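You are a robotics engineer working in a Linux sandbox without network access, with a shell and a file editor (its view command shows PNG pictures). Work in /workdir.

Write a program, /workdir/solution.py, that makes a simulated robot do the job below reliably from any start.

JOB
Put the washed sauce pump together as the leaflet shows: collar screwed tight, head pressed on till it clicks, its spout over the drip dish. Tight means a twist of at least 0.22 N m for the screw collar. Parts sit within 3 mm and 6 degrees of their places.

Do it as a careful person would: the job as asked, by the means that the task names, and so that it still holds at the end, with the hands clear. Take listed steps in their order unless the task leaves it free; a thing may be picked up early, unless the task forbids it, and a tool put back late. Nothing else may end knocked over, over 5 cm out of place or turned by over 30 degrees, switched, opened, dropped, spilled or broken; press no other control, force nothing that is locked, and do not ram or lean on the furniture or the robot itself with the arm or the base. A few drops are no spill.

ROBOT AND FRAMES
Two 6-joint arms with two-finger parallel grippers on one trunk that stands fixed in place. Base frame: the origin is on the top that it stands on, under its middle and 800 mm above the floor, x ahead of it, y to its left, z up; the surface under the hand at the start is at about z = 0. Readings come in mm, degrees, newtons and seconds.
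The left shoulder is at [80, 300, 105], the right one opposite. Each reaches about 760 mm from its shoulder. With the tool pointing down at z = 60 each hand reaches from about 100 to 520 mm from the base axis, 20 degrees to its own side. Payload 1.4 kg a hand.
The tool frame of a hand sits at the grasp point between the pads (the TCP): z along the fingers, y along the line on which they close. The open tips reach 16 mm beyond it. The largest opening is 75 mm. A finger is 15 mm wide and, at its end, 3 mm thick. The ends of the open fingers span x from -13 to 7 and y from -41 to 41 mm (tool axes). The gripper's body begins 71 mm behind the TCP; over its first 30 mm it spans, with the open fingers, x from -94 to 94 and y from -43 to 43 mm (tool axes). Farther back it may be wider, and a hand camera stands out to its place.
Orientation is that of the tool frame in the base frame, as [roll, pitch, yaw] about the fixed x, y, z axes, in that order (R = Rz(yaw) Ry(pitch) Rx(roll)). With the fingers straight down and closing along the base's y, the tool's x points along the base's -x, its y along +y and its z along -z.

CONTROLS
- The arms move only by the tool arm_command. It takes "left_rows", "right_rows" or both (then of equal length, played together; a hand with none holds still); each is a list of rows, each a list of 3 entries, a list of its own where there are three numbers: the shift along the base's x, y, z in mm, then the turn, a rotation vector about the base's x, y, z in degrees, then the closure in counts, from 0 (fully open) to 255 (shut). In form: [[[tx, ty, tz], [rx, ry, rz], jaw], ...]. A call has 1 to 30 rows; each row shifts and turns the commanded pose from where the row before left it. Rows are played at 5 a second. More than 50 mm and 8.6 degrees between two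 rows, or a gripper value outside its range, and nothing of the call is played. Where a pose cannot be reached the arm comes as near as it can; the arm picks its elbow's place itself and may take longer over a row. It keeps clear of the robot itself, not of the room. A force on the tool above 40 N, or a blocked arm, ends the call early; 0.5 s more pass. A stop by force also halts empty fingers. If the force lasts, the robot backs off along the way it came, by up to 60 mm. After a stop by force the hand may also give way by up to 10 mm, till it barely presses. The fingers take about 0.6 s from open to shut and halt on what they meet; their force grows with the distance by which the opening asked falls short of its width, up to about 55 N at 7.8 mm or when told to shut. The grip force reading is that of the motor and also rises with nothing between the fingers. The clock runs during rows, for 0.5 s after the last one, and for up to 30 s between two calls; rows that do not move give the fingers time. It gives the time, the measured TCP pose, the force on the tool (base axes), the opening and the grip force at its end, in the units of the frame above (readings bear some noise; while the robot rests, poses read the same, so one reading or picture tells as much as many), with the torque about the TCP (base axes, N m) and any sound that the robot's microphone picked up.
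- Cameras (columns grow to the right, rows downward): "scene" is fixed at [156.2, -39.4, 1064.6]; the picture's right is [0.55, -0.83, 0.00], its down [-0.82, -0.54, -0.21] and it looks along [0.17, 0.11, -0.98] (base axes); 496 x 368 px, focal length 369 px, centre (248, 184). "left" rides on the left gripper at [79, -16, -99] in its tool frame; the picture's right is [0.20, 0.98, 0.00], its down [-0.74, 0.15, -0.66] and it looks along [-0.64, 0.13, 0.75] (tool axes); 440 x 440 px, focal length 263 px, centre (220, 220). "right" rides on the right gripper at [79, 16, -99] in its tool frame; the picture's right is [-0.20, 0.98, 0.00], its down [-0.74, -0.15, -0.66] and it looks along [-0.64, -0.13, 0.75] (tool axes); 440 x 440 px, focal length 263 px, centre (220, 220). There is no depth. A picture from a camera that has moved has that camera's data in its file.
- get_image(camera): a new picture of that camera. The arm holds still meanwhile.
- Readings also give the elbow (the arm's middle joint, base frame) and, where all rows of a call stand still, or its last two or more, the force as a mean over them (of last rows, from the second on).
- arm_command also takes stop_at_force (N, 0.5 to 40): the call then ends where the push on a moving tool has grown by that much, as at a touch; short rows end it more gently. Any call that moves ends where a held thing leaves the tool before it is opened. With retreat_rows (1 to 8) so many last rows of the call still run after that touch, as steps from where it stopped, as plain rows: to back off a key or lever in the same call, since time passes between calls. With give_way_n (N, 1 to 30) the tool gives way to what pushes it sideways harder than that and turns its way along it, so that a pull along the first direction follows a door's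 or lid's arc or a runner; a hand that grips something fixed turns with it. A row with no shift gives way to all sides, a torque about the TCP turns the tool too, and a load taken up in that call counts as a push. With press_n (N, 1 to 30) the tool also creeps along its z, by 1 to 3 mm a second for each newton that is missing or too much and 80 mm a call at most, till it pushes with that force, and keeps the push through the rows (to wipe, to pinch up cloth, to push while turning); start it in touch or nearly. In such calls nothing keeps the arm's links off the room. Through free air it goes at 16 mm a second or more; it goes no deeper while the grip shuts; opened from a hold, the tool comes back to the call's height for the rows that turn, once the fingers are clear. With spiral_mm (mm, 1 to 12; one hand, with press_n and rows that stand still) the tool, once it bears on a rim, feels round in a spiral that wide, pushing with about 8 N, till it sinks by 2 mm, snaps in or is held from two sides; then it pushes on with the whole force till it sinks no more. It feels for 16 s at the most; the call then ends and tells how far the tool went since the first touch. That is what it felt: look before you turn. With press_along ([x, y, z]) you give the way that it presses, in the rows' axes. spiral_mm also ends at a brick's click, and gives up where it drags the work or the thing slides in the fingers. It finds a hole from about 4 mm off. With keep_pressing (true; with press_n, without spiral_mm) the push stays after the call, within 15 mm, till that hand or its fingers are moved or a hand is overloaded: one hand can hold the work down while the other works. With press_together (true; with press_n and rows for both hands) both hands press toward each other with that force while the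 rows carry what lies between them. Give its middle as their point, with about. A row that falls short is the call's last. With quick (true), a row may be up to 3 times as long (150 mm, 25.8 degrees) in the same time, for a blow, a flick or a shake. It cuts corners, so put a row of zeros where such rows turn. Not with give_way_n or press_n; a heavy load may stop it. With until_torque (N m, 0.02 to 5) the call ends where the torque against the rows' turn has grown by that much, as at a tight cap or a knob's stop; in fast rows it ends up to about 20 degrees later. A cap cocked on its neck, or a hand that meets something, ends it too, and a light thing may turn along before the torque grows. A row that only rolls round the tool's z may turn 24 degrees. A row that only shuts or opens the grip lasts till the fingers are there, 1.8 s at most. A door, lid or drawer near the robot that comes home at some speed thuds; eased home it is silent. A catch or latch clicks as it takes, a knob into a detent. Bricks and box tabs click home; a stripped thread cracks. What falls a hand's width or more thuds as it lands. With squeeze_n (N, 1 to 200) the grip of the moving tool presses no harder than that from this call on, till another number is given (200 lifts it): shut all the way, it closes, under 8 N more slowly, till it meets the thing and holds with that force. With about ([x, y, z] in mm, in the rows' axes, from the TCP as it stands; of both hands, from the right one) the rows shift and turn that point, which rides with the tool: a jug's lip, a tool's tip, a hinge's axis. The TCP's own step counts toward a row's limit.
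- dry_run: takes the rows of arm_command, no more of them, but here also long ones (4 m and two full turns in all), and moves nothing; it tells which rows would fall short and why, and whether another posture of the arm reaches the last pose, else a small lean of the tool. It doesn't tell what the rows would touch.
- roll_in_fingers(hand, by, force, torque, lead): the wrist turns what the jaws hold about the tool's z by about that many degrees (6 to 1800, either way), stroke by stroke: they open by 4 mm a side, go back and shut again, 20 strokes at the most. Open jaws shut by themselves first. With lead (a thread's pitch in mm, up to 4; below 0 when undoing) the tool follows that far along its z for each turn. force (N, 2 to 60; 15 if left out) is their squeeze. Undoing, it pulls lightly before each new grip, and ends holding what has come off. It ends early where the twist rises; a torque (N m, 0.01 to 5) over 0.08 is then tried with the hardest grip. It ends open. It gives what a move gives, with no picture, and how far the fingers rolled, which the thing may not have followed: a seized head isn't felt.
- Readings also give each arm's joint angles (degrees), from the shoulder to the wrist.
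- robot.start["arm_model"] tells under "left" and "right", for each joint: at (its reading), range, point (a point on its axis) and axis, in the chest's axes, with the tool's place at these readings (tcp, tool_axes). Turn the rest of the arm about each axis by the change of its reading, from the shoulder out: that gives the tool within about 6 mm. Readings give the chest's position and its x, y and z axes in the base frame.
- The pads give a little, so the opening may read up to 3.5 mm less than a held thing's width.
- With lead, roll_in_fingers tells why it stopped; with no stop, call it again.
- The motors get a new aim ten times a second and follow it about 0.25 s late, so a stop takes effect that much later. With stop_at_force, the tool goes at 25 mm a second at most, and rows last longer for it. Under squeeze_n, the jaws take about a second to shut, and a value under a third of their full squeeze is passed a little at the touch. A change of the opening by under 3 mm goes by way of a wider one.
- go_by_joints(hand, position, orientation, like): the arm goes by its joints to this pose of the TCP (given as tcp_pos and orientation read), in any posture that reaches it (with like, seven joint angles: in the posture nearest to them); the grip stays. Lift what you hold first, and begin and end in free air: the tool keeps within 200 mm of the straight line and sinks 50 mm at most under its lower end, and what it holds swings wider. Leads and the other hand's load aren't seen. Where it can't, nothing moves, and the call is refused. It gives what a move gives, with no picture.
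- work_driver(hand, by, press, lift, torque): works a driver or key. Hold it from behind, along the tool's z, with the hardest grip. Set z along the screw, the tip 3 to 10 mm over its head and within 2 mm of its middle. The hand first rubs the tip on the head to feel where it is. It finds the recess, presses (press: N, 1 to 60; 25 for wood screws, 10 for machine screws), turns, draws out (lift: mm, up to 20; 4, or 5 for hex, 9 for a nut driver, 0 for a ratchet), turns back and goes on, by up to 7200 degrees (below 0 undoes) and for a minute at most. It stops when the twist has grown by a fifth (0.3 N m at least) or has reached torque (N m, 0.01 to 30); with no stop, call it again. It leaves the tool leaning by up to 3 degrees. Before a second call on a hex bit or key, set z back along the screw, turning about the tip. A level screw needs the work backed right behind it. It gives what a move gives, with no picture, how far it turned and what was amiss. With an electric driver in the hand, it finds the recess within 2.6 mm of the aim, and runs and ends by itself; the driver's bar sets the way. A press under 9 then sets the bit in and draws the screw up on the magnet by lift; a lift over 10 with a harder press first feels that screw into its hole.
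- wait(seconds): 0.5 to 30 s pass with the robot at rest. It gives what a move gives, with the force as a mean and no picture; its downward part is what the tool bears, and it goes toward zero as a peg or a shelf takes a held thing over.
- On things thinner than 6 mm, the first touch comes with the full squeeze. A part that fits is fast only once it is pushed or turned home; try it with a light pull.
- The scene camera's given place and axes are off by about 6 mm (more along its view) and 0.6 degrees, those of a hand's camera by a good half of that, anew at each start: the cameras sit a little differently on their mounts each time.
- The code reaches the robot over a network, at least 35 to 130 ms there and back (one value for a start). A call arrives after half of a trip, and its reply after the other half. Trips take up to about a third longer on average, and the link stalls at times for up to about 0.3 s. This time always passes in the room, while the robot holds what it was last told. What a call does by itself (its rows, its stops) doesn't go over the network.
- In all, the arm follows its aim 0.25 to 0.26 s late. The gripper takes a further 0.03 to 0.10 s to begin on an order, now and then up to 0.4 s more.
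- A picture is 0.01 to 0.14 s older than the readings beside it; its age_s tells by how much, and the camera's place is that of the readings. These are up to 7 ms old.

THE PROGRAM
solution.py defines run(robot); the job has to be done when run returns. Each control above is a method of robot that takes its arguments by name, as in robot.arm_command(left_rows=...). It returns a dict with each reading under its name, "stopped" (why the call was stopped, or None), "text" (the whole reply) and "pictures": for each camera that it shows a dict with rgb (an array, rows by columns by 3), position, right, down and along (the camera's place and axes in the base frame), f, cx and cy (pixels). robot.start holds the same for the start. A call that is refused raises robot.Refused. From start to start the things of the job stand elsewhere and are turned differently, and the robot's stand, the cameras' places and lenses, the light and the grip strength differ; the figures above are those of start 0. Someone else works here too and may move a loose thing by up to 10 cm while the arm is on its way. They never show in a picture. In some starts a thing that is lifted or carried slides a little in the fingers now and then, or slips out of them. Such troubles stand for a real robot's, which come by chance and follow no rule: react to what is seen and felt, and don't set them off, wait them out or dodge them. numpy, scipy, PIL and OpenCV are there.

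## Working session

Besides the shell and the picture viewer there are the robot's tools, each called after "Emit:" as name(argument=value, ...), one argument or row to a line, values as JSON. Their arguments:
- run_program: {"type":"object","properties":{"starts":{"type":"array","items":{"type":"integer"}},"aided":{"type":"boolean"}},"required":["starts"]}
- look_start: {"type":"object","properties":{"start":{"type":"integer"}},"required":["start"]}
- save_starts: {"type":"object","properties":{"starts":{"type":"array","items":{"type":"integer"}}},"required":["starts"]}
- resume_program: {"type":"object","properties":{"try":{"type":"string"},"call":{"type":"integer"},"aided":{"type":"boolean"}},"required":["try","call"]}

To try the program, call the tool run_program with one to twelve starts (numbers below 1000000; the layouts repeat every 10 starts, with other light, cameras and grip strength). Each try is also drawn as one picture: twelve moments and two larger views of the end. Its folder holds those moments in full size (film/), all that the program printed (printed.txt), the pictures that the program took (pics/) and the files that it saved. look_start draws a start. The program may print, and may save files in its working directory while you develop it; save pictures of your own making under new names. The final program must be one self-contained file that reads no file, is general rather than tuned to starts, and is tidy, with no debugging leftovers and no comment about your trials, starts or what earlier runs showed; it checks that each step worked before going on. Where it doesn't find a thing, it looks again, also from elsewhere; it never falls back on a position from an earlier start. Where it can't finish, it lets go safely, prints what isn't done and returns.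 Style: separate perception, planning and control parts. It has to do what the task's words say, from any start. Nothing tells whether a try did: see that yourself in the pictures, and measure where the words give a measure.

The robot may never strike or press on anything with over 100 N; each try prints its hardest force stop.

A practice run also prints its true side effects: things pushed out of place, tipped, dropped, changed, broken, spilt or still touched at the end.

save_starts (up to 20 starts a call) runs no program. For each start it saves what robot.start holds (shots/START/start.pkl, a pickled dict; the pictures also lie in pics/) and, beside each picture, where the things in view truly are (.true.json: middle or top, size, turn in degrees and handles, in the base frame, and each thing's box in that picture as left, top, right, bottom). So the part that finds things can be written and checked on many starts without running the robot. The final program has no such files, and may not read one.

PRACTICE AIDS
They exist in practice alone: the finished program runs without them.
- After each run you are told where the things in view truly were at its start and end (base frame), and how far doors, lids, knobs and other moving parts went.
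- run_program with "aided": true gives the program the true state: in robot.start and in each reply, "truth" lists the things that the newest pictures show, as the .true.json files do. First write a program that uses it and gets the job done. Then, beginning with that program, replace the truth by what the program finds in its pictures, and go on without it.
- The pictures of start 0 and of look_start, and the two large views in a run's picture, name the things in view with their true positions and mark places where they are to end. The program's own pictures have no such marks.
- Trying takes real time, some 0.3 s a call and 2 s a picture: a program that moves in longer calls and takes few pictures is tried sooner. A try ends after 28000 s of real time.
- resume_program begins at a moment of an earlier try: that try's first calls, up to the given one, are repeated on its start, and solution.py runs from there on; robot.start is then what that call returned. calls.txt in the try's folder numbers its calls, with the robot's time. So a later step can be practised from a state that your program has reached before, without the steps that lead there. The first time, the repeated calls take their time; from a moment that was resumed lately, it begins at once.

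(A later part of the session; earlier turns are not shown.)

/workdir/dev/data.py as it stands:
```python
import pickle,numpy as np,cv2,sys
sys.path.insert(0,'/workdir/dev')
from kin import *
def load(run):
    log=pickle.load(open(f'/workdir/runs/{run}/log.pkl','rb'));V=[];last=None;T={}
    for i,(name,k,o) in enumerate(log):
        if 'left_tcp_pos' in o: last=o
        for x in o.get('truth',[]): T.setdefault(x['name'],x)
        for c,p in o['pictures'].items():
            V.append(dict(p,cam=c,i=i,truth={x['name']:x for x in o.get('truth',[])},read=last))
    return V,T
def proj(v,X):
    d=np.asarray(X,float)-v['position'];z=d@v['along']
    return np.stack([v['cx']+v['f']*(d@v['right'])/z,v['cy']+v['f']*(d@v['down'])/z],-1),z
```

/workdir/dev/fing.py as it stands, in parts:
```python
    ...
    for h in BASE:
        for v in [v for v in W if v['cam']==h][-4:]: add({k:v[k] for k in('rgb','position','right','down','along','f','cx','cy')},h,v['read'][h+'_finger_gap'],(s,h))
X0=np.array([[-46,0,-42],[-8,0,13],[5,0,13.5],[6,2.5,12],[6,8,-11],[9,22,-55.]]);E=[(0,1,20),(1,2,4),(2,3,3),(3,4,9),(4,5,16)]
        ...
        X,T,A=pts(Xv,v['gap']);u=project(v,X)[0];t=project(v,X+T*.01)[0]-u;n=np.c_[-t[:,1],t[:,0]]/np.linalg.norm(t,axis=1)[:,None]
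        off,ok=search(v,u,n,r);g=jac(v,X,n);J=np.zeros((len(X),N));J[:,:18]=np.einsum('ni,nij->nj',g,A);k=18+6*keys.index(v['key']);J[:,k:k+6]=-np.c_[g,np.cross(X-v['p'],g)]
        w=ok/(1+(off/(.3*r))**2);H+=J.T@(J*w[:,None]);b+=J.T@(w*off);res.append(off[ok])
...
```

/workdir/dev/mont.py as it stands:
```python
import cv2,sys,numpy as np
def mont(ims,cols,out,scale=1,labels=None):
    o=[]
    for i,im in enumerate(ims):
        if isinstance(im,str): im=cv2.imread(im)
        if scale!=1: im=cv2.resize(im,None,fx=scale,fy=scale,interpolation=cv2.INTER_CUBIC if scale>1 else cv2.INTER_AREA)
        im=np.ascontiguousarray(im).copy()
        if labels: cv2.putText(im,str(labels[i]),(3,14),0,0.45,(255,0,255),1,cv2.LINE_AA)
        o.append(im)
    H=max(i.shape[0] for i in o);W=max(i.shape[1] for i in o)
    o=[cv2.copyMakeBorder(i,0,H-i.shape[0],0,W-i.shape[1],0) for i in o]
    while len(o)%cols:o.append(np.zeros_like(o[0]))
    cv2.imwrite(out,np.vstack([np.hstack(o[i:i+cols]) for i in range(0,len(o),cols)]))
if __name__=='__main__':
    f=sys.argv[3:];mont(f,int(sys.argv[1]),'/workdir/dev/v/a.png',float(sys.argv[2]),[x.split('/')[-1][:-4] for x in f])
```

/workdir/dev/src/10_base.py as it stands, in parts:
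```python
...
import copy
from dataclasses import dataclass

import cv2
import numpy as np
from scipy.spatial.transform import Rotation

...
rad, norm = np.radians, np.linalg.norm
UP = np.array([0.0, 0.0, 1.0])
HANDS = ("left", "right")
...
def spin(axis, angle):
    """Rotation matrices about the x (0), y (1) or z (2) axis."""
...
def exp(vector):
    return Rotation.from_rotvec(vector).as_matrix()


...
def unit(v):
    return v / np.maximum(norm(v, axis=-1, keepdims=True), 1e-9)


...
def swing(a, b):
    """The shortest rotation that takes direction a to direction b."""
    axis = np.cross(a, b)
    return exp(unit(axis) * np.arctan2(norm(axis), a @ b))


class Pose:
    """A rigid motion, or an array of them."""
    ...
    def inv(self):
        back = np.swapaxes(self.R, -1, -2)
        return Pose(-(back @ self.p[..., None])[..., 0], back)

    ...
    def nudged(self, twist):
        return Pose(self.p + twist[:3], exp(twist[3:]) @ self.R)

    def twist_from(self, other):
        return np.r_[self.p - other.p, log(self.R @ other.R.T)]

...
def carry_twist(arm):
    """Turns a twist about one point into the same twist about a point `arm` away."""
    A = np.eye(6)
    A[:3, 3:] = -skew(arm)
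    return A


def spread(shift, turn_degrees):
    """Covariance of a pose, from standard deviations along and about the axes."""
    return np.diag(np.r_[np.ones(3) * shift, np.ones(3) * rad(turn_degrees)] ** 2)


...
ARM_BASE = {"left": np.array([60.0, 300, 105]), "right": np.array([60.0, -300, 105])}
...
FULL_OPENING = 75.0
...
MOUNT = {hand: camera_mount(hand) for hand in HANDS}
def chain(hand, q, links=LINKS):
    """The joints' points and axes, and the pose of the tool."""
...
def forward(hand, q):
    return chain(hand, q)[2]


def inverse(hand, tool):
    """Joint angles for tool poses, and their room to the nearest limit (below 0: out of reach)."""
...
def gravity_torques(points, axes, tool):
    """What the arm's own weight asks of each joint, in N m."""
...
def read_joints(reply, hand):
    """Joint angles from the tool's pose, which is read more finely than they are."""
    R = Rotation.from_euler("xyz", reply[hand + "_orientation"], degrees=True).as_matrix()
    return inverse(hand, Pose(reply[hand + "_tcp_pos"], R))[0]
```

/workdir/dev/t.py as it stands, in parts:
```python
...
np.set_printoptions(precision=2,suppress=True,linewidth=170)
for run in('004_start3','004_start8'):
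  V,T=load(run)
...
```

```bash
cd /workdir; cat > dev/src/20_shapes.py <<'E'


# =====================================================================================
# Models of the things: edges that show in pictures, and solids that hide and collide
# =====================================================================================

class Block:
    """The convex solid around some corners."""

    def __init__(self, corners):
        planes = np.unique(ConvexHull(corners).equations.round(6), axis=0)
        self.normals, self.offsets = planes[:, :3], planes[:, 3]

    def distance(self, points):
        return (points @ self.normals.T + self.offsets).max(-1)

    def crossing(self, points, rays, margin):
        """Where rays from the points enter and leave the solid, in ray lengths."""
        rate = rays @ self.normals.T
        rate = np.where(np.abs(rate) < 1e-9, 1e-9, rate)
        t = (margin - points @ self.normals.T - self.offsets) / rate
        return np.where(rate < 0, t, -np.inf).max(-1), np.where(rate > 0, t, np.inf).min(-1)


class Drum:
    """An upright cylinder."""

    def __init__(self, radius, low, high, at):
        self.radius, self.low, self.high, self.at = radius, low, high, np.asarray(at, float)

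    def distance(self, points):
        side = norm(points[..., :2] - self.at, axis=-1) - self.radius
        end = np.maximum(self.low - points[..., 2], points[..., 2] - self.high)
        return np.where((side > 0) & (end > 0), np.hypot(side, end), np.maximum(side, end))

    def crossing(self, points, rays, margin):
        rays = np.where(np.abs(rays) < 1e-9, 1e-9, rays)
        out = points[:, :2] - self.at
        a, b = (rays[:, :2] ** 2).sum(1), (out * rays[:, :2]).sum(1)
        root = np.sqrt(np.maximum(b * b - a * ((out ** 2).sum(1) - (self.radius + margin) ** 2), 0))
        ends = (np.array([[self.low - margin], [self.high + margin]]) - points[:, 2]) / rays[:, 2]
        return np.maximum((-b - root) / a, ends.min(0)), np.minimum((root - b) / a, ends.max(0))


class Shape:
    """A thing in its own frame, whose origin is the middle of its underside."""

    def __init__(self):
        self.edges, self.tubes, self.domes, self.solids = [], [], [], []

    def line(self, a, b, step=3.0):
        a, b = np.array(a, float), np.array(b, float)
        count = max(2, round(norm(b - a) / step))
        self.edges.append((a + np.outer((np.arange(count) + 0.5) / count, b - a), np.tile(unit(b - a), (count, 1))))
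        return self

    def rectangle(self, width, depth, z, at=(0, 0), trim=0.0, step=4.0):
        (x, y), w, d = at, width / 2, depth / 2
        for s in (1, -1):
            self.line((x - w + trim, y + s * d, z), (x + w - trim, y + s * d, z), step)
            self.line((x + s * w, y - d + trim, z), (x + s * w, y + d - trim, z), step)
        return self

    def ring(self, radius, z, at=(0, 0)):
        turns = spin(2, np.linspace(0, 2 * np.pi, int(np.clip(2.4 * radius, 16, 48)), endpoint=False))
        self.edges.append((radius * turns[:, :, 0] + (*at, z), turns[:, :, 1]))
        return self

    def tube(self, a, b, radius):
        self.tubes.append((np.array(a, float), np.array(b, float), radius))
        return self

    def dome(self, z, radius, half_height):
        self.domes.append((z * UP, np.array([radius, radius, half_height])))
        return self

    def box(self, width, depth, low, high, at=(0, 0)):
        self.solids.append(Block([(at[0] + x * width / 2, at[1] + y * depth / 2, z)
                                  for x in (1, -1) for y in (1, -1) for z in (low, high)]))
        return self

    def drum(self, radius, low, high, at=(0, 0)):
        self.solids.append(Drum(radius, low, high, at))
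        return self

    def column(self, radius, low, high):
        return self.drum(radius, low, high).tube(low * UP, high * UP, radius)

    def outline(self, eye):
        """Points on the edges as seen from `eye`, their directions, and the edge each belongs to."""
        edges = list(self.edges)
        for a, b, radius in self.tubes:
            along = unit(b - a)
            out = eye - a - along * ((eye - a) @ along)
            near = min(radius / norm(out), 0.999)
            side = np.cross(along, unit(out)) * np.sqrt(1 - near ** 2)
            count = max(2, int(norm(b - a) / 2.5))
            core = a + np.outer((np.arange(count) + 0.5) / count, b - a) + radius * near * unit(out)
            edges += [(core + s * radius * side, np.tile(along, (count, 1))) for s in (1, -1)]
        for centre, radii in self.domes:
            out = (eye - centre) / radii
            near = min(1 / norm(out), 0.999)
            turns = swing(UP, unit(out)) @ spin(2, np.linspace(0, 2 * np.pi, int(16 + radii[0]), endpoint=False))
            edges.append((centre + radii * (near * unit(out) + np.sqrt(1 - near ** 2) * turns[:, :, 0]),
                          unit(radii * turns[:, :, 1])))
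        owner = np.repeat(np.arange(len(edges)), [len(points) for points, _ in edges])
        return np.vstack([e[0] for e in edges]), np.vstack([e[1] for e in edges]), owner

    def hides(self, points, eye, margin):
        hidden = np.zeros(len(points), bool)
        for solid in self.solids:
            enter, leave = solid.crossing(points, eye - points, margin)
            hidden |= (leave > np.maximum(enter, 0)) & (enter < 1)
        return hidden

    def distance(self, points):
        return np.min([solid.distance(points) for solid in self.solids], 0)


CLOTH_Z, BOARD_Z, BOARD_SIZE = 48.0, 54.0, 250.0
PAN_AT, PAN_TOP, POCKET_AT, PLATE_TOP = (0, 32.0), 100.0, (0, -52.4), 14.5
LABEL = np.array([(-40.2, -14, 42.3), (40.2, -14, 42.3), (40.2, -14, 80), (-40.2, -14, 80)])
LID_PLATE, NECK_TOP = 12.7, 29.0
BARREL_LENGTH, FLANGE = 88.0, 3.0


def board_shape():
    shape = Shape().rectangle(BOARD_SIZE, BOARD_SIZE, 6, step=7).box(BOARD_SIZE, BOARD_SIZE, 0, 6)
    shape.rectangle(41, 41, 36, (92, 85)).ring(14.2, 36, (92, 85)).box(41, 41, 6, 36, (92, 85))
    return shape.drum(6, 6, 12, (35, -25)).drum(7, 6, 9, (90, -25)).drum(5, 6, 18, (-98, -22)) \
        .box(8, 22, 6, 20, (-60, -22))


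def stand_shape():
    shape = Shape().rectangle(111.7, 92, PAN_TOP, PAN_AT, 3).rectangle(103.9, 84.2, PAN_TOP, PAN_AT, 2)
    shape.box(111.7, 92, 0, PAN_TOP, PAN_AT).box(124, 167, 0, PLATE_TOP)
    shape.rectangle(124, 167, PLATE_TOP, trim=8, step=6).rectangle(72, 50, PLATE_TOP, POCKET_AT, 3)
    for a, b in zip(LABEL, np.roll(LABEL, 1, 0)):
        shape.line(a, b)
    for x in (-55.4, 55.4):
        for y in (-45.5, 45.5):
            shape.line((x, PAN_AT[1] + y, PLATE_TOP), (x, PAN_AT[1] + y, PAN_TOP), 6)
    return shape


SHAPES = {
    "board": board_shape(),
    "stand": stand_shape(),
    "dish": Shape().rectangle(68.7, 48, 20, trim=6, step=3).box(67, 46.5, 0, 20),
    "lid": Shape().rectangle(116, 96, LID_PLATE).box(116, 96, LID_PLATE - 3, LID_PLATE).box(102, 82, 0, LID_PLATE)
    .ring(19.4, NECK_TOP).ring(13.8, NECK_TOP).column(19.4, LID_PLATE, NECK_TOP),
    "barrel": Shape().ring(18.6, BARREL_LENGTH).ring(10.2, BARREL_LENGTH)
    .drum(18.6, BARREL_LENGTH - FLANGE, BARREL_LENGTH).drum(13.6, 0, 8).column(13.6, 8, BARREL_LENGTH - FLANGE),
    "ball": Shape().dome(7, 7, 7).drum(5, 2, 12),
    "spring": Shape().ring(9, 39).column(9, 0, 39),
    "piston": Shape().ring(4.8, 75).column(5, 14, 75).column(9.6, 0, 14).ring(9.6, 14),
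    "collar": Shape().ring(26, 20).ring(5.7, 20).ring(26, 0).column(26, 0, 20),
    "head": Shape().dome(27.6, 19.6, 5.5).drum(17, 25, 30).drum(9, 0, 25).tube((0, -20, 15), (0, -75, 12), 4.5)
    .box(6, 72, 9, 16, (0, -45)),
}


def finger_outline(gap):
    """The edges of both fingers, in the tool's frame."""
    corners = np.array([(-53, 1.7, -42), (-10.4, 0, 13.7), (7.3, 0, 18.6), (6.3, 2.9, 14.6), (7.3, 6.7, -11.5),
                        (8.4, 23.5, -55)]) + (0, gap / 2, 0)
    shape = Shape()
    for side in (1, -1):
        ends = corners[0 if gap > 40 else 2:] * (1, side, 1)
        for a, b in zip(ends, ends[1:]):
            shape.line(a + 0.15 * (b - a), a + 0.85 * (b - a), 2.0)
    return shape


@lru_cache(maxsize=None)
def gripper_shape(gap):
    """The bulk of the gripper and its camera, in the tool's frame."""
    shape = Shape().box(110, gap + 50, -100, -56, (-40, 0)).drum(36, -210, -100, (-44, 0))
    levels = [(18, 5, 7.3, 1), (14, -10.4, 7.3, 3), (-11.5, -30, 7.5, 6.7), (-56, -63, 8.4, 23.5)]
    for side in (1, -1):
        for piece in (levels[:3], levels[2:]):
            shape.solids.append(Block([(x, side * (gap / 2 + y), z) for z, far, near, thick in piece
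                                       for x in (far, near) for y in (0, thick)]))
    return shape
E
cat > dev/src/30_picture.py <<'E'


# =====================================================================================
# Perception: edges in pictures
# =====================================================================================

def sample(image, pixels):
    """The image's values at pixel positions of shape (a, b, 2)."""
    return cv2.remap(image, np.ascontiguousarray(pixels, np.float32), None, cv2.INTER_LINEAR)


def doubled(normals):
    """Directions with their angle doubled, so that both senses of an edge count the same."""
    return np.stack([normals[..., 0] ** 2 - normals[..., 1] ** 2, 2 * normals[..., 0] * normals[..., 1]], -1)


class Picture:
    """A camera's picture, with what is needed to find edges in it."""

    def __init__(self, camera, shot):
        self.camera, self.rgb, self.f = camera, shot["rgb"], shot["f"]
        self.centre = np.array([shot["cx"], shot["cy"]]) - 0.5
        tone = cv2.GaussianBlur((self.rgb.astype(np.float32) / 255) ** 0.6 * 255, (0, 0), 0.7)
        self.gx, self.gy = (cv2.Sobel(tone, cv2.CV_32F, *d, scale=1 / 8) for d in ((1, 0), (0, 1)))
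        xx, yy, xy = (self.gx ** 2).mean(-1), (self.gy ** 2).mean(-1), (self.gx * self.gy).mean(-1)
        strength = np.sqrt((xx + yy + np.hypot(xx - yy, 2 * xy)) / 2)
        self.faint = float(np.clip(2.2 * np.percentile(strength, 20), 1.2, 4.0))
        angle = np.arctan2(2 * xy, xx - yy) / 2
        across = np.dstack([np.cos(angle), np.sin(angle)])
        grid = np.indices(strength.shape)[::-1].transpose(1, 2, 0)
        crest = (strength >= sample(strength, grid + across)) & (strength > sample(strength, grid - across))
        weight = crest * strength ** 2 / (strength ** 2 + (1.6 * self.faint) ** 2)
        self.crests = (doubled(across) * weight[..., None]).astype(np.float32)
        self.fields = {}

    def field(self, blur):
        """Thin edges as doubled directions, smeared so that a clear edge peaks at about 1."""
        if blur not in self.fields:
            self.fields[blur] = cv2.GaussianBlur(self.crests, (0, 0), blur) * np.float32(2.4 * blur)
        return self.fields[blur]

    def project(self, local):
        """Pixels of points in the camera's frame."""
        return local[..., :2] / np.maximum(local[..., 2:], 1) * self.f + self.centre

    def inside(self, local, border=3):
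        height, width = self.rgb.shape[:2]
        pixels = self.project(local)
        return (local[..., 2] > 25) & (pixels > border).all(-1) & (pixels < (width - border, height - border)).all(-1)

    def normals(self, local, tangents):
        along = unit(self.project(local + 0.1 * tangents) - self.project(local))
        return np.stack([-along[..., 1], along[..., 0]], -1)

    def nearest_edges(self, pixels, normals, reach):
        """How far along each normal the best edge lies, and whether there is one."""
        steps = np.arange(-reach - 0.5, reach + 0.6, 0.5)
        track = pixels[:, None] + normals[:, None] * steps[:, None]
        gx, gy = sample(self.gx, track), sample(self.gy, track)
        nx, ny = normals[:, :1, None], normals[:, 1:, None]
        across, along = np.sqrt(((gx * nx + gy * ny) ** 2).mean(-1)), np.sqrt(((gy * nx - gx * ny) ** 2).mean(-1))
        before, here, after = across[:, :-2], across[:, 1:-1], across[:, 2:]
        peak = (here >= before) & (here > after) & (here > self.faint) & (here > 1.8 * along[:, 1:-1])
        merit = peak * np.sqrt(np.minimum(here, 12)) * np.exp(-0.5 * (steps[1:-1] / (0.6 * reach)) ** 2)
        best = np.arange(len(pixels)), merit.argmax(1)
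        bend = np.minimum(before[best] - 2 * here[best] + after[best], -1e-6)
        found = merit[best] > 0
        return found * (steps[1:-1][best[1]] + 0.25 * (before[best] - after[best]) / bend), found


@dataclass
class Match:
    """How a thing lies in a picture, as a twist from where it was expected."""
    twist: np.ndarray
    information: np.ndarray
    pull: np.ndarray
    support: float
    pinned: float
    count: int


class Outline:
    """The edge points of a thing that a camera should see."""

    def __init__(self, picture, camera, shape, pose, blockers):
        self.picture, self.camera, self.pose = picture, camera, pose
        eye = pose.local(camera.p)
        points, tangents, edge = shape.outline(eye)
        seen = picture.inside(camera.local(pose(points))) & ~shape.hides(points, eye, -0.4)
        self.share = seen.mean()
        for other, at, margin in blockers:
            if seen.any():
                seen[seen] = ~other.hides(at.local(pose(points[seen])), at.local(camera.p), margin)
        self.points, self.tangents, self.edge = points[seen], tangents[seen], edge[seen]

    def __len__(self):
        return len(self.points)

    def place(self, twist):
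        """Pixels, normals and depths, and how the pixels move with a further twist."""
        pose = self.pose.nudged(twist)
        arm = self.points @ pose.R.T
        local = self.camera.local(arm + pose.p)
        normals = self.picture.normals(local, self.tangents @ pose.R.T @ self.camera.R)
        depth = np.maximum(local[:, 2], 1)
        slope = np.concatenate([np.broadcast_to(np.eye(2), (len(arm), 2, 2)),
                                -local[:, :2, None] / depth[:, None, None]], 2)
        slope = slope @ self.camera.R.T * (self.picture.f / depth)[:, None, None]
        motion = np.concatenate([slope, np.cross(arm[:, None], slope)], 2)
        return self.picture.project(local), normals, depth, motion

    def search(self, root):
        """The twist, within a spread of root @ root.T, that lays the outline best on the picture's edges."""
        pixels, normals, _, motion = (a[::max(1, len(self) // 110)] for a in self.place(np.zeros(6)))
        motion = motion @ root
        _, sizes, modes = np.linalg.svd(np.einsum("ni,nij->nj", normals, motion) / np.sqrt(len(pixels)),
                                        full_matrices=False)
        modes, sizes = modes[sizes > 0.5], sizes[sizes > 0.5]
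        if not len(sizes):
            return np.zeros(6)
        motion, wanted, random = motion @ modes.T, doubled(normals), np.random.default_rng(0)
        count = int(np.clip(12 * np.prod(np.maximum(sizes, 1)), 200, 4000))
        guesses = np.vstack([0 * sizes, 1.3 * random.standard_normal((count, len(sizes)))])
        for blur, keep, step in ((2.5, 24, 1.5), (1.5, 10, 0.7), (0.9, 1, 0)):
            edges = sample(self.picture.field(blur), pixels[:, None] + (motion @ guesses.T).transpose(0, 2, 1))
            merit = np.einsum("nkc,nc->k", edges, wanted) / len(pixels) - 0.008 * (guesses ** 2).sum(1)
            best = guesses[np.argsort(-merit)[:keep]]
            jitter = random.standard_normal((25 * keep, len(sizes))) * np.minimum(step / sizes, 0.7)
            guesses = np.vstack([best, np.repeat(best, 25, 0) + jitter])
        return root @ modes.T @ best[0]

    def fit(self, covariance):
        """Lays the outline on the picture's edges, given the spread of where it may be."""
        values, vectors = np.linalg.eigh(covariance)
        root = vectors * np.sqrt(np.maximum(values, 1e-12))
        twist, sharing = self.search(root), np.bincount(self.edge)[self.edge]
        for reach in (3.0, 2.0, 1.5):
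            pixels, normals, depth, motion = self.place(twist)
            J = np.einsum("ni,nij->nj", normals, motion)
            offset, found = self.picture.nearest_edges(pixels, normals, reach)
            wanted = offset + J @ twist
            trust = found / (0.5 ** 2 + np.minimum(sharing, 14) * (0.2 ** 2 + (0.15 * self.picture.f / depth) ** 2))
            for _ in range(3):
                weight = trust / (1 + ((wanted - J @ twist) / (0.35 * reach)) ** 2)
                information, pull = J.T @ (J * weight[:, None]), J.T @ (weight * wanted)
                twist = root @ np.linalg.solve(np.eye(6) + root.T @ information @ root, root.T @ pull)
        good = found & (np.abs(wanted - J @ twist) < 0.9)
        pinned = np.linalg.eigvalsh(normals[good].T @ normals[good])[0]
        return Match(twist, information, pull, good.mean(), pinned, len(self))
E
cat > dev/src/40_belief.py <<'E'


# =====================================================================================
# Perception: one Kalman filter for the arms' errors, the cameras and the things
# =====================================================================================

OFFSET, SAG, WANDER, BASE, TIP = (slice(6 * i, 6 * i + 6) for i in range(5))
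WANDER_SIZE = rad([0.15, 0.12, 0.12, 0.15, 0.15, 0.15])
ARM_DOUBT = np.r_[rad([1.6] * 6), rad([0.01, 0.15, 0.2, 0.5, 0.5, 0.5]), WANDER_SIZE,
                  [2.0] * 3, rad([0.2] * 3), [0.7] * 3, rad([0.2] * 3)]


class Belief:
    """A tree of frames with their joint uncertainty. A hand's frame is its true tool pose."""

    def __init__(self, joints, scene_camera):
        self.joints, self.gaps = dict(joints), dict.fromkeys(HANDS, FULL_OPENING)
        self.value, self.slot, self.parent, self.P = {}, {}, {}, np.zeros((0, 0))
        for hand in HANDS:
            self.put(hand, np.zeros(len(ARM_DOUBT)), np.diag(ARM_DOUBT ** 2))
            self.put(hand + " camera", MOUNT[hand], spread(2.7, 0.3), hand)
        self.put("scene camera", scene_camera, spread((5, 5, 9), 0.5))

    def put(self, name, value, covariance, parent=None):
        """Sets a frame anew, relative to its parent."""
        if name not in self.slot:
            self.slot[name] = slice(len(self.P), len(self.P) + len(covariance))
            self.P = np.pad(self.P, (0, len(covariance)))
        slot = self.slot[name]
        self.P[slot], self.P[:, slot] = 0, 0
        self.P[slot, slot] = covariance
        self.value[name], self.parent[name] = value, parent

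    def drop(self, name):
        self.value.pop(name, None)

    def things(self):
        return [name for name in SHAPES if name in self.value]

    def root(self, name):
        """The hand that carries a frame, else the thing that it rests on in the end."""
        return name if self.parent[name] is None else self.root(self.parent[name])

    def tool(self, hand, q):
        """The true tool pose at these readings, and how it depends on the arm's errors."""
        errors = self.value[hand]
        load = gravity_torques(*chain(hand, q))
        points, axes, tool = chain(hand, q + errors[OFFSET] + errors[SAG] * load + errors[WANDER])
        by_joint = np.vstack([np.cross(axes, tool.p - points).T, axes.T])
        J = np.hstack([by_joint, by_joint * load, by_joint, carry_twist(tool.p - ARM_BASE[hand]),
                       np.kron(np.eye(2), tool.R)])
        return tool.nudged(J[:, BASE] @ errors[BASE] + J[:, TIP] @ errors[TIP]), J

    def frame(self, name):
        """A frame's pose, and its twist for a change of the state."""
        if name is None:
            return Pose(), np.zeros((6, len(self.P)))
        above, J = self.frame(self.parent[name])
        if name in HANDS:
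            pose, J[:, self.slot[name]] = self.tool(name, self.joints[name])
            return pose, J
        pose = above @ self.value[name]
        J = carry_twist(pose.p - above.p) @ J
        J[:, self.slot[name]] += np.kron(np.eye(2), above.R)
        return pose, J

    def pose(self, name):
        return self.frame(name)[0]

    def relative(self, name, other):
        """Both poses, and the twist of the first against the second for a change of the state."""
        (pose, J), (base, J_base) = self.frame(name), self.frame(other)
        return pose, base, J - carry_twist(pose.p - base.p) @ J_base

    def doubt(self, name, other, point=(0, 0, 0)):
        """The covariance of a point of one frame against another frame."""
        pose, _, J = self.relative(name, other)
        J = carry_twist(pose.R @ point) @ J
        return J @ self.P @ J.T

    def readings_for(self, hand, tool):
        """The joint readings at which the tool truly has this pose."""
        q = inverse(hand, tool)[0]
        for _ in range(4):
            q = inverse(hand, forward(hand, q).nudged(tool.twist_from(self.tool(hand, q)[0])))[0]
        return q

    def learn(self, J, information, pull):
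        PJ = self.P @ J.T
        gain = PJ @ np.linalg.inv(np.eye(len(J)) + information @ J @ PJ)
        change = gain @ pull
        self.P -= gain @ information @ PJ.T
        self.P = (self.P + self.P.T) / 2
        for name, value in self.value.items():
            step = change[self.slot[name]]
            self.value[name] = value.nudged(step) if isinstance(value, Pose) else value + step

    def measure(self, J, errors, deviations):
        weights = 1 / np.asarray(deviations, float) ** 2
        self.learn(np.atleast_2d(J), np.diag(weights), weights * errors)

    def loosen(self, name, covariance, point=(0, 0, 0)):
        """Allows for a thing having moved about one of its points."""
        A = carry_twist(-self.value[name].R @ point)
        self.P[self.slot[name], self.slot[name]] += A @ covariance @ A.T

    def attach(self, name, parent):
        """From now on the frame moves with that parent."""
        pose, above, J = self.relative(name, parent)
        F = np.eye(len(self.P))
        F[self.slot[name]] = np.kron(np.eye(2), above.R.T) @ J
        self.P = F @ self.P @ F.T
        self.value[name], self.parent[name] = above.inv() @ pose, parent

    def arm_moved(self, hand, q):
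        """New readings: the part of the joints' error that wanders fades with the way gone."""
        way = np.abs(q - self.joints[hand])
        kept = np.exp(-way.max() / rad(60) - np.minimum(way / rad(6), 0.25))
        slots = np.arange(len(self.P))[self.slot[hand]][WANDER]
        self.value[hand][WANDER] *= kept
        self.P[slots] *= kept[:, None]
        self.P[:, slots] *= kept
        self.P[slots, slots] += (1 - kept ** 2) * WANDER_SIZE ** 2
        self.joints[hand] = q

    def blockers(self, camera, but=None):
        """All that can hide something from a camera, each with a margin for its doubt."""
        found = [(SHAPES[name], self.pose(name), -0.4) for name in self.things() if name != but]
        for hand in HANDS:
            found.append((gripper_shape(round(self.gaps[hand])), self.pose(hand), 1.0 if hand == camera else 5.0))
            if hand != camera:
                found += [(LINK_SHAPE, pose, 0.0) for pose in link_poses(hand, self.joints[hand])]
        return found

    def see_fingers(self, picture):
        hand = picture.camera
        tool, camera, J = self.relative(hand, hand + " camera")
        held = [(SHAPES[name], self.pose(name), 1.5) for name in self.things() if self.root(name) == hand]
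        outline = Outline(picture, camera, finger_outline(self.gaps[hand]), tool, held)
        if len(outline) > 20:
            match = outline.fit(J @ self.P @ J.T)
            if match.support > 0.6:
                self.learn(J, match.information / 2, match.pull / 2)

    def see(self, picture, name):
        """Looks for a thing near where it is thought to be. None: too little of it is in view to tell."""
        pose, camera, J = self.relative(name, picture.camera + " camera")
        if not picture.inside(camera.local(pose.p), -150):
            return None
        outline = Outline(picture, camera, SHAPES[name], pose, self.blockers(picture.camera, name))
        if len(outline) < 12:
            return None
        match = outline.fit(J @ self.P @ J.T)
        if match.support < 0.5 + 1.5 / len(outline) ** 0.8:
            return False
        if match.pinned < 2.5:
            return None
        self.learn(J, match.information, match.pull)
        return match

    def look(self, picture, first=()):
        """Updates from a picture, the things that are best known against the camera first."""
        seen, camera = {}, picture.camera + " camera"
        def vagueness(name):
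            return name not in first, np.trace(self.doubt(name, camera)[:3, :3]) / len(SHAPES[name].edges + [0])
        for name in sorted(self.things(), key=vagueness):
            seen[name] = self.see(picture, name)
        return seen


LINK_SHAPE = Shape().drum(48, -30, 280)


def link_poses(hand, q):
    """Frames along the upper arm and the forearm."""
    points = chain(hand, q)[0]
    return [Pose(a, swing(UP, unit(b - a))) for a, b in ((points[1], points[2]), (points[2], points[4]))]
E
python3 - <<'E'
p='/workdir/dev/src/10_base.py';s=open(p).read()
s=s.replace("from dataclasses import dataclass\n","from dataclasses import dataclass\nfrom functools import lru_cache\n").replace("from scipy.spatial.transform","from scipy.spatial import ConvexHull\nfrom scipy.spatial.transform")
open(p,'w').write(s)
E
cat > dev/lib.py <<'E'
import glob,sys,pickle,time,os
os.environ.setdefault('OMP_NUM_THREADS','1');os.environ.setdefault('OPENBLAS_NUM_THREADS','1')
sys.path.insert(0,'/workdir/dev')
for _f in sorted(glob.glob('/workdir/dev/src/[0-9]*.py')): exec(compile(open(_f).read(),_f,'exec'))
exec(compile(open('/workdir/dev/util.py').read(),'/workdir/dev/util.py','exec'))
from mont import mont
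np.set_printoptions(precision=2,suppress=True,linewidth=170)
E
cat > dev/util.py <<'E'
TN={'pump drying board':'board','sauce pump stand':'stand','drip dish':'dish','pump lid':'lid','pump barrel':'barrel','valve ball':'ball','return spring':'spring','piston':'piston','screw collar':'collar','pump head':'head'}
def truth_pose(x):
    n=TN[x['name']];R=spin(2,rad(x['yaw']));c=np.array(x['centre'],float)
    off=np.array([0,33.5 if n=='head' else 0,-x['size'][2]/2])
    if n=='ball':R=np.eye(3)
    return Pose(c+R@off,R)
def given_camera(p):
    u,_,w=np.linalg.svd(np.c_[p['right'],p['down'],p['along']]);return Pose(p['position'],u@w)
def overlay(pic,B,seen=None,k=2,gamma=.7):
    im=cv2.resize((255*(pic.rgb[...,::-1]/255)**gamma).astype(np.uint8),None,fx=k,fy=k,interpolation=cv2.INTER_CUBIC)
    cam=B.pose(pic.camera+' camera')
    def dots(o,col):
        if len(o):
            for p in o.place(np.zeros(6))[0]: cv2.circle(im,tuple(int(v) for v in((p+.5)*k-.5)*16),13,col,-1,cv2.LINE_AA,4)
    for n in B.things():
        s=(seen or {}).get(n)
        dots(Outline(pic,cam,SHAPES[n],B.pose(n),B.blockers(pic.camera,n)),(0,255,0) if s else (0,0,255) if s is False else (0,200,255))
    if pic.camera in HANDS: dots(Outline(pic,cam,finger_outline(B.gaps[pic.camera]),B.pose(pic.camera),[]),(255,255,0))
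    return im
E
cat > dev/t_ekf.py <<'E'
from lib import *
from data import load
def replay(run,verbose=True,keep=()):
    V,T=load(run);d=V[0]['read']
    B=Belief({h:read_joints(d,h) for h in HANDS},given_camera([v for v in V if v['cam']=='scene'][0]))
    for x in T.values():
        if x['name'] in TN:
            n=TN[x['name']];B.put(n,truth_pose(x),spread((1,1,.1),(.02,.02,1)) if n=='board' else spread(1.5,(1+x['tilt'],1+x['tilt'],2)))
    out=[]
    for v in V:
        for h in HANDS: B.arm_moved(h,read_joints(v['read'],h));B.gaps[h]=v['read'][h+'_finger_gap']
        t=time.time();pic=Picture(v['cam'],v);c0=B.pose(v['cam']+' camera')
        if v['cam'] in HANDS and (v['i']==0): B.see_fingers(pic)
        seen=B.look(pic);c1=B.pose(v['cam']+' camera');e=c1.twist_from(c0)
        if verbose: print(v['i'],v['cam'][0],'%.2fs'%(time.time()-t),e[:3].round(1),np.degrees(e[3:]).round(2),' '.join(n[:4]+(':%.2f/%d'%(m.support,m.count) if m else ':NO') for n,m in seen.items() if m is not None))
        out.append((v,c1,seen,copy.deepcopy(B) if v['i'] in keep else None))
    return B,T,out
if __name__=='__main__':
    B,T,out=replay(sys.argv[1])
    for h in HANDS: e=B.value[h];print(h,np.degrees(e[OFFSET]),np.degrees(e[SAG]),e[BASE][:3],np.degrees(e[BASE][3:]),e[TIP][:3],(B.value[h+' camera'].p-MOUNT[h].p))
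    for x in T.values():
        if x['name'] in TN: e=B.pose(TN[x['name']]).twist_from(truth_pose(x));print(TN[x['name']],x['tilt'],e[:3],np.degrees(e[3:]),B.pose(TN[x['name']]).p)
E
cd dev; python3 t_ekf.py 004_start3
```

```text
0 s 0.11s [ 0.8  1.8 -9.9] [-0.03  0.17  0.14] stan:0.86/374 boar:0.91/173 lid:0.82/163 dish:0.87/62 coll:0.93/106 barr:0.96/102 pist:0.78/93 spri:0.71/51 ball:0.70/23 head:0.72/79
0 r 0.05s [2.2 3.3 2.8] [ 0.59 -0.05  0.26] stan:0.85/27
0 l 0.06s [-5.  -5.7  7.1] [ 1.09 -0.69 -1.1 ] lid:0.87/94 head:0.81/42
6 s 0.07s [-0.3 -0.2 -0.2] [ 0.01 -0.02  0.  ] stan:0.81/374 boar:0.90/178 lid:0.85/197 dish:0.87/62 coll:0.94/106 pist:0.77/93 barr:0.96/102 spri:0.78/51 head:0.67/79 ball:NO
8 l 0.08s [-0.2 -0.7  2.5] [ 0.41 -0.39  0.15] stan:0.78/65 boar:0.90/126 lid:0.85/163 coll:0.97/105 barr:0.81/88 spri:NO pist:NO head:0.61/59
12 l 0.06s [ 0.3 -1.5  0.4] [-0.17  0.17 -0.23] boar:0.88/24 lid:0.87/31 dish:1.00/17 head:0.86/22
14 l 0.05s [ 0.2 -0.7 -1.2] [-0.09  0.24 -0.26] lid:0.87/158 dish:1.00/16
17 l 0.05s [ 0.2  0.4 -0.1] [0.18 0.04 0.08] lid:0.84/158 dish:0.93/15
20 l 0.05s [ 0.1 -0.7 -0.4] [-0.13  0.07 -0.15] lid:0.89/166 dish:1.00/19
22 l 0.05s [ 0.  -0.2  0.2] [-0.14 -0.12 -0.09] lid:0.83/81
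24 l 0.06s [-0.2  0.5 -0.2] [0.25 0.13 0.14] lid:0.91/89 head:1.00/18
26 l 0.07s [-0.5  0.2  0.1] [0.09 0.01 0.12] boar:0.91/35 lid:0.96/196 coll:0.94/69 barr:1.00/44 pist:0.73/73 head:0.87/39
28 l 0.06s [-0.7 -0.1  0.1] [ 0.1  -0.07  0.06] boar:0.94/32 lid:0.86/181 barr:0.98/42 head:NO
30 l 0.06s [-0.1 -0.1 -0.4] [-0.05 -0.13  0.03] boar:0.83/24 lid:0.91/190 barr:0.85/67 head:NO
32 l 0.05s [ 0.  -0.7 -0.3] [-0.    0.19 -0.18] lid:0.90/129
34 l 0.05s [ 0.1 -0.2 -0.3] [-0.01 -0.06  0.02] lid:0.88/146 dish:1.00/15
36 l 0.06s [-1.   0.6  0. ] [ 0.05 -0.06  0.02] boar:0.88/105 lid:0.87/197 coll:1.00/45 barr:0.98/108 pist:0.71/28 head:0.60/65
38 l 0.06s [ 0.  -0.2 -0.2] [ 0.06 -0.12  0.04] boar:0.91/45 lid:0.87/197 dish:NO coll:0.96/101 barr:0.99/88 pist:0.77/77 head:0.73/67
40 l 0.07s [ 0.1 -0.4 -0.5] [0.24 0.01 0.02] stan:0.90/126 boar:0.97/120 lid:1.00/40 coll:0.90/103 barr:0.95/116 pist:0.78/93 head:NO ball:0.71/21
42 l 0.07s [-0.4 -0.6  0.2] [ 0.04 -0.02 -0.14] boar:0.94/136 lid:0.90/94 dish:NO coll:0.97/100 barr:0.97/114 pist:0.77/93 head:0.71/79 spri:NO
44 l 0.06s [-0.6 -0.8  0.4] [-0.11 -0.01 -0.12] boar:0.92/26 lid:0.94/116 coll:0.83/53 barr:0.94/96 pist:0.69/93
47 l 0.05s [0.8 0.9 0.2] [ 0.04 -0.05  0.15] boar:0.91/23 lid:0.94/127 coll:0.98/45 barr:0.96/94 pist:0.59/93
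50 l 0.05s [-0.5 -0.7 -0.7] [-0.04  0.14 -0.12] boar:0.83/23 lid:0.92/110 coll:0.77/52 barr:0.97/98 pist:0.60/93
54 l 0.04s [0.4 0.2 0.1] [ 0.16 -0.26  0.03] lid:0.89/90
56 l 0.03s [ 0.  -0.1  0. ] [ 0.01 -0.04 -0.02] lid:0.88/90
58 l 0.03s [0.1 0.  0. ] [ 0.04 -0.06  0.06] lid:0.87/87
60 l 0.03s [ 0.  -0.1 -0.1] [ 0.01  0.01 -0.01] lid:0.86/84
62 r 0.07s [-4.1 -6.3  3.1] [-1.84 -0.45 -1.01] stan:0.74/304 boar:0.82/40 lid:NO coll:0.77/78 dish:0.65/37 spri:NO barr:0.57/118 pist:0.85/27 head:NO
64 r 0.06s [ 0.  -0.2 -0.4] [-0.17  0.54  0.35] stan:0.91/178 pist:0.67/67
66 r 0.05s [-0.3 -0.5 -0.5] [-0.1   0.13 -0.07] stan:0.76/51
69 r 0.05s [-0.2  0.5 -0.3] [0.07 0.09 0.11] stan:0.81/52
72 r 0.05s [ 0.  -0.3 -0.3] [-0.1   0.07 -0.05] stan:0.77/47
74 r 0.06s [0.1 0.2 0.2] [-0.06  0.06  0.01] stan:0.80/121
76 r 0.06s [ 0.8  0.3 -1.2] [-0.13  0.29 -0.18] stan:0.80/180 pist:0.80/30
78 r 0.05s [0. 0. 0.] [0. 0. 0.] stan:NO
80 r 0.06s [ 2.9  2.1 -3. ] [-0.76  0.42  0.  ] stan:0.93/80 boar:0.97/106 lid:0.83/29 coll:0.93/29 pist:0.81/93 barr:1.00/51
82 r 0.06s [ 0.6 -0.3 -0.6] [-0.14  0.14 -0.12] stan:0.88/119 boar:0.97/105 lid:0.86/109 coll:0.97/39 pist:0.68/93 barr:1.00/48
84 r 0.06s [-1.1  1.2 -0.3] [0.   0.11 0.24] boar:0.93/60 lid:0.99/67 coll:0.97/38 pist:0.75/93 barr:0.95/106
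86 r 0.07s [ 0.9 -0.3 -1.2] [-0.2   0.09 -0.26] stan:0.72/87 boar:0.91/137 lid:0.86/182 coll:0.93/97 barr:0.96/114 spri:0.63/51 ball:NO head:NO
88 r 0.07s [ 0.7  0.  -1. ] [-0.18  0.1  -0.03] boar:0.97/69 lid:0.83/174 coll:1.00/79 pist:0.70/93 barr:0.95/94
90 r 0.06s [ 0.3 -0.3  0.2] [-0.07 -0.02 -0.05] boar:0.96/106 lid:0.85/166 coll:0.92/97 pist:0.77/64 barr:0.96/108
92 r 0.06s [-0.3  1.2  0.2] [-0.15 -0.16  0.19] stan:0.83/106 boar:0.83/143 lid:0.61/133 coll:0.90/105 pist:0.71/93 barr:0.96/57 ball:NO
94 r 0.06s [-0.4  0.2 -0.1] [0.05 0.04 0.04] stan:0.85/146
96 r 0.06s [-0.6 -0.7  1.2] [-0.31  0.03 -0.25] stan:0.81/355 boar:0.66/32 coll:0.74/69 pist:0.78/40 spri:NO ball:NO
99 r 0.06s [-0.6  0.7  0.2] [-0.03  0.07  0.23] stan:0.79/358 boar:0.78/37 coll:0.83/60 pist:0.75/40 spri:NO ball:NO
102 r 0.06s [ 0.3 -0.5  0.2] [-0.13 -0.03 -0.25] stan:0.80/357 boar:0.89/27 coll:0.75/75 pist:0.75/40 spri:0.62/24 ball:NO
104 r 0.07s [ 0.1  0.5 -0. ] [ 0.01 -0.06 -0.2 ] stan:0.72/161 boar:0.68/116 coll:0.76/106 spri:0.63/51 ball:NO head:NO
107 r 0.06s [ 1.3 -0.4 -0.1] [-0.19  0.   -0.23] boar:0.89/56 dish:0.71/62 spri:NO head:NO
109 r 0.07s [-1.8  0.4 -1.4] [-0.02 -0.05  0.34] boar:0.93/144 lid:0.89/178 coll:0.96/103 barr:0.97/102 spri:0.82/51 ball:NO head:NO
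111 r 0.07s [ 0.8 -0.6 -0.7] [-0.13  0.13 -0.26] stan:0.61/54 boar:0.93/162 lid:0.85/197 coll:0.98/104 dish:0.72/39 barr:0.97/94 spri:0.84/51 ball:NO head:NO
113 r 0.06s [ 0.1 -1.2 -0.4] [-0.14 -0.08 -0.11] boar:0.92/149 lid:1.00/12 coll:0.91/102 barr:0.98/98 spri:0.63/51 ball:NO
115 r 0.06s [ 0.2  0.1 -0.2] [-0.06  0.01 -0.05] boar:0.94/49 lid:0.85/151 coll:0.78/74 dish:0.84/62 head:0.91/79
117 r 0.06s [ 0.5  0.2 -0.6] [-0.08  0.   -0.06] boar:0.88/26 dish:0.71/62 head:NO
119 r 0.06s [ 0.8 -0.2 -0.1] [-0.1   0.07 -0.16] boar:0.84/43 lid:NO dish:0.86/59 spri:NO head:NO
121 r 0.06s [-1.4  0.7 -0.3] [-0.06  0.04  0.25] boar:0.90/48 coll:0.95/39 dish:0.96/56 spri:0.80/51 ball:NO head:NO
123 r 0.07s [-0.1 -0.  -0.1] [0.03 0.05 0.01] boar:0.92/144 lid:1.00/23 coll:0.93/104 barr:0.94/48 spri:0.63/51 ball:0.65/23
125 r 0.05s [ 0.7 -0.3 -0.3] [-0.11 -0.04 -0.13] stan:0.75/122 boar:0.89/82 coll:0.82/40 pist:NO ball:0.65/23
127 r 0.04s [-0.1 -0.5  0.1] [-0.02 -0.01 -0.08] stan:0.80/152 ball:1.00/23
130 r 0.04s [0. 0. 0.] [0. 0. 0.] stan:NO ball:NO
133 r 0.04s [ 0.1 -0.1 -0.1] [ 0.01 -0.04 -0.  ] stan:0.84/163 ball:0.96/23
136 r 0.02s [0. 0. 0.] [0. 0. 0.] 
138 r 0.03s [0. 0. 0.] [0. 0. 0.] 
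140 r 0.03s [0. 0. 0.] [0. 0. 0.] 
142 r 0.03s [0. 0. 0.] [0. 0. 0.] 
left [-0.46 -0.24 -0.41 -0.6   0.4   0.55] [0.   0.03 0.11 0.15 0.45 0.  ] [-1.46  0.09  1.59] [ 0.3  -0.21 -0.01] [-0.4  -0.09 -0.78] [ 3.39 -4.41 -6.23]
right [ 0.07 -0.48 -0.06  0.9  -0.68  0.11] [0.   0.05 0.07 0.34 0.2  0.  ] [ 3.27  1.89 -0.86] [-0.19 -0.38  0.  ] [-0.51  0.2  -0.74] [ 0.83  0.19 -5.77]
stand 0 [-0.81 -0.22 -0.08] [ 0.09 -0.13  0.16] [ 354.19 -119.22   47.92]
lid 5 [-0.81 -1.1   0.74] [-1.7   5.06  0.08] [455.19 226.9   54.24]
barrel 0 [-0.42 -0.24  0.58] [ 0.01  0.23 -0.09] [432.58 105.76  54.58]
ball 0 [-0.26  0.44  0.23] [-0.02 -0.01  0.  ] [268.74  38.44  54.23]
spring 0 [-0.16  1.08  1.78] [-0.54 -0.97  0.17] [268.84  79.08  55.78]
piston 0 [ 0.19 -0.67 -1.05] [-0.13 -0.14  0.02] [494.19 -11.67  47.45]
dish 0 [ 0.99 -0.06  1.88] [ 0.64 -0.16 -0.11] [269.99 267.94  55.88]
collar 0 [-0.38 -0.02  0.44] [0.18 0.11 0.02] [364.62 117.98  54.44]
head 1 [ 0.06 -1.1   1.49] [-0.85 -0.07  1.29] [332.56 254.22  64.99]
board 0 [ 0.23  0.17 -0.03] [-0.    0.    0.11] [344.23 155.17  47.97]
```

```bash
cd /workdir/dev
cat > crops.py <<'E'
from t_ekf import *
def crops(B,out,name,n=6,size=300,half=None,dots=True):
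    p=B.pose(name);mid={'head':(0,-30,15),'piston':(0,0,37),'spring':(0,0,20),'dish':(0,0,10),'ball':(0,0,7),'barrel':(0,0,44),'collar':(0,0,10),'lid':(0,0,12),'stand':(0,-40,20),'board':(-60,-20,10)}[name];half=half or {'head':62,'piston':45,'spring':28,'dish':48,'ball':16,'barrel':55,'collar':35,'lid':75,'stand':80,'board':70}[name]
    C=[]
    for v,cam,seen,_ in out:
        if v['cam']=='scene':continue
        l=cam.local(p(mid));pic=Picture(v['cam'],v)
        if not pic.inside(l,25):continue
        for h in HANDS:B.joints[h]=read_joints(v['read'],h);B.gaps[h]=v['read'][h+'_finger_gap']
        a=Outline(pic,cam,SHAPES[name],p,[]);b=Outline(pic,cam,SHAPES[name],p,B.blockers(v['cam'],name))
        if len(b)>.7*len(a)>0:C.append((l[2],pic,cam,l,b))
    C.sort(key=lambda c:c[0]);ims=[]
    for z,pic,cam,l,o in C[:n]:
        k=size/2/(half*pic.f/z);u=pic.project(l);M=np.array([[k,0,size/2-k*u[0]],[0,k,size/2-k*u[1]]])
        im=cv2.warpAffine((255*(pic.rgb[...,::-1]/255)**.75).astype(np.uint8),M,(size,size),flags=cv2.INTER_CUBIC)
        if dots:
          for q in o.place(np.zeros(6))[0]: cv2.circle(im,tuple(int(v) for v in(M@np.r_[q,1])*16),14,(0,255,0),-1,cv2.LINE_AA,4)
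        ims.append(im)
    return ims+[np.zeros((size,size,3),np.uint8)]*(n-len(ims))
if __name__=='__main__':
    ims=[]
    for run in('004_start3','004_start8'):
        B,T,out=replay(run,False)
        for n in sys.argv[1:]:
            if n in B.value: ims+=crops(B,out,n)
    mont(ims,6,'v/a.png')
E
python3 crops.py head dish
```

```text
(no output)
```

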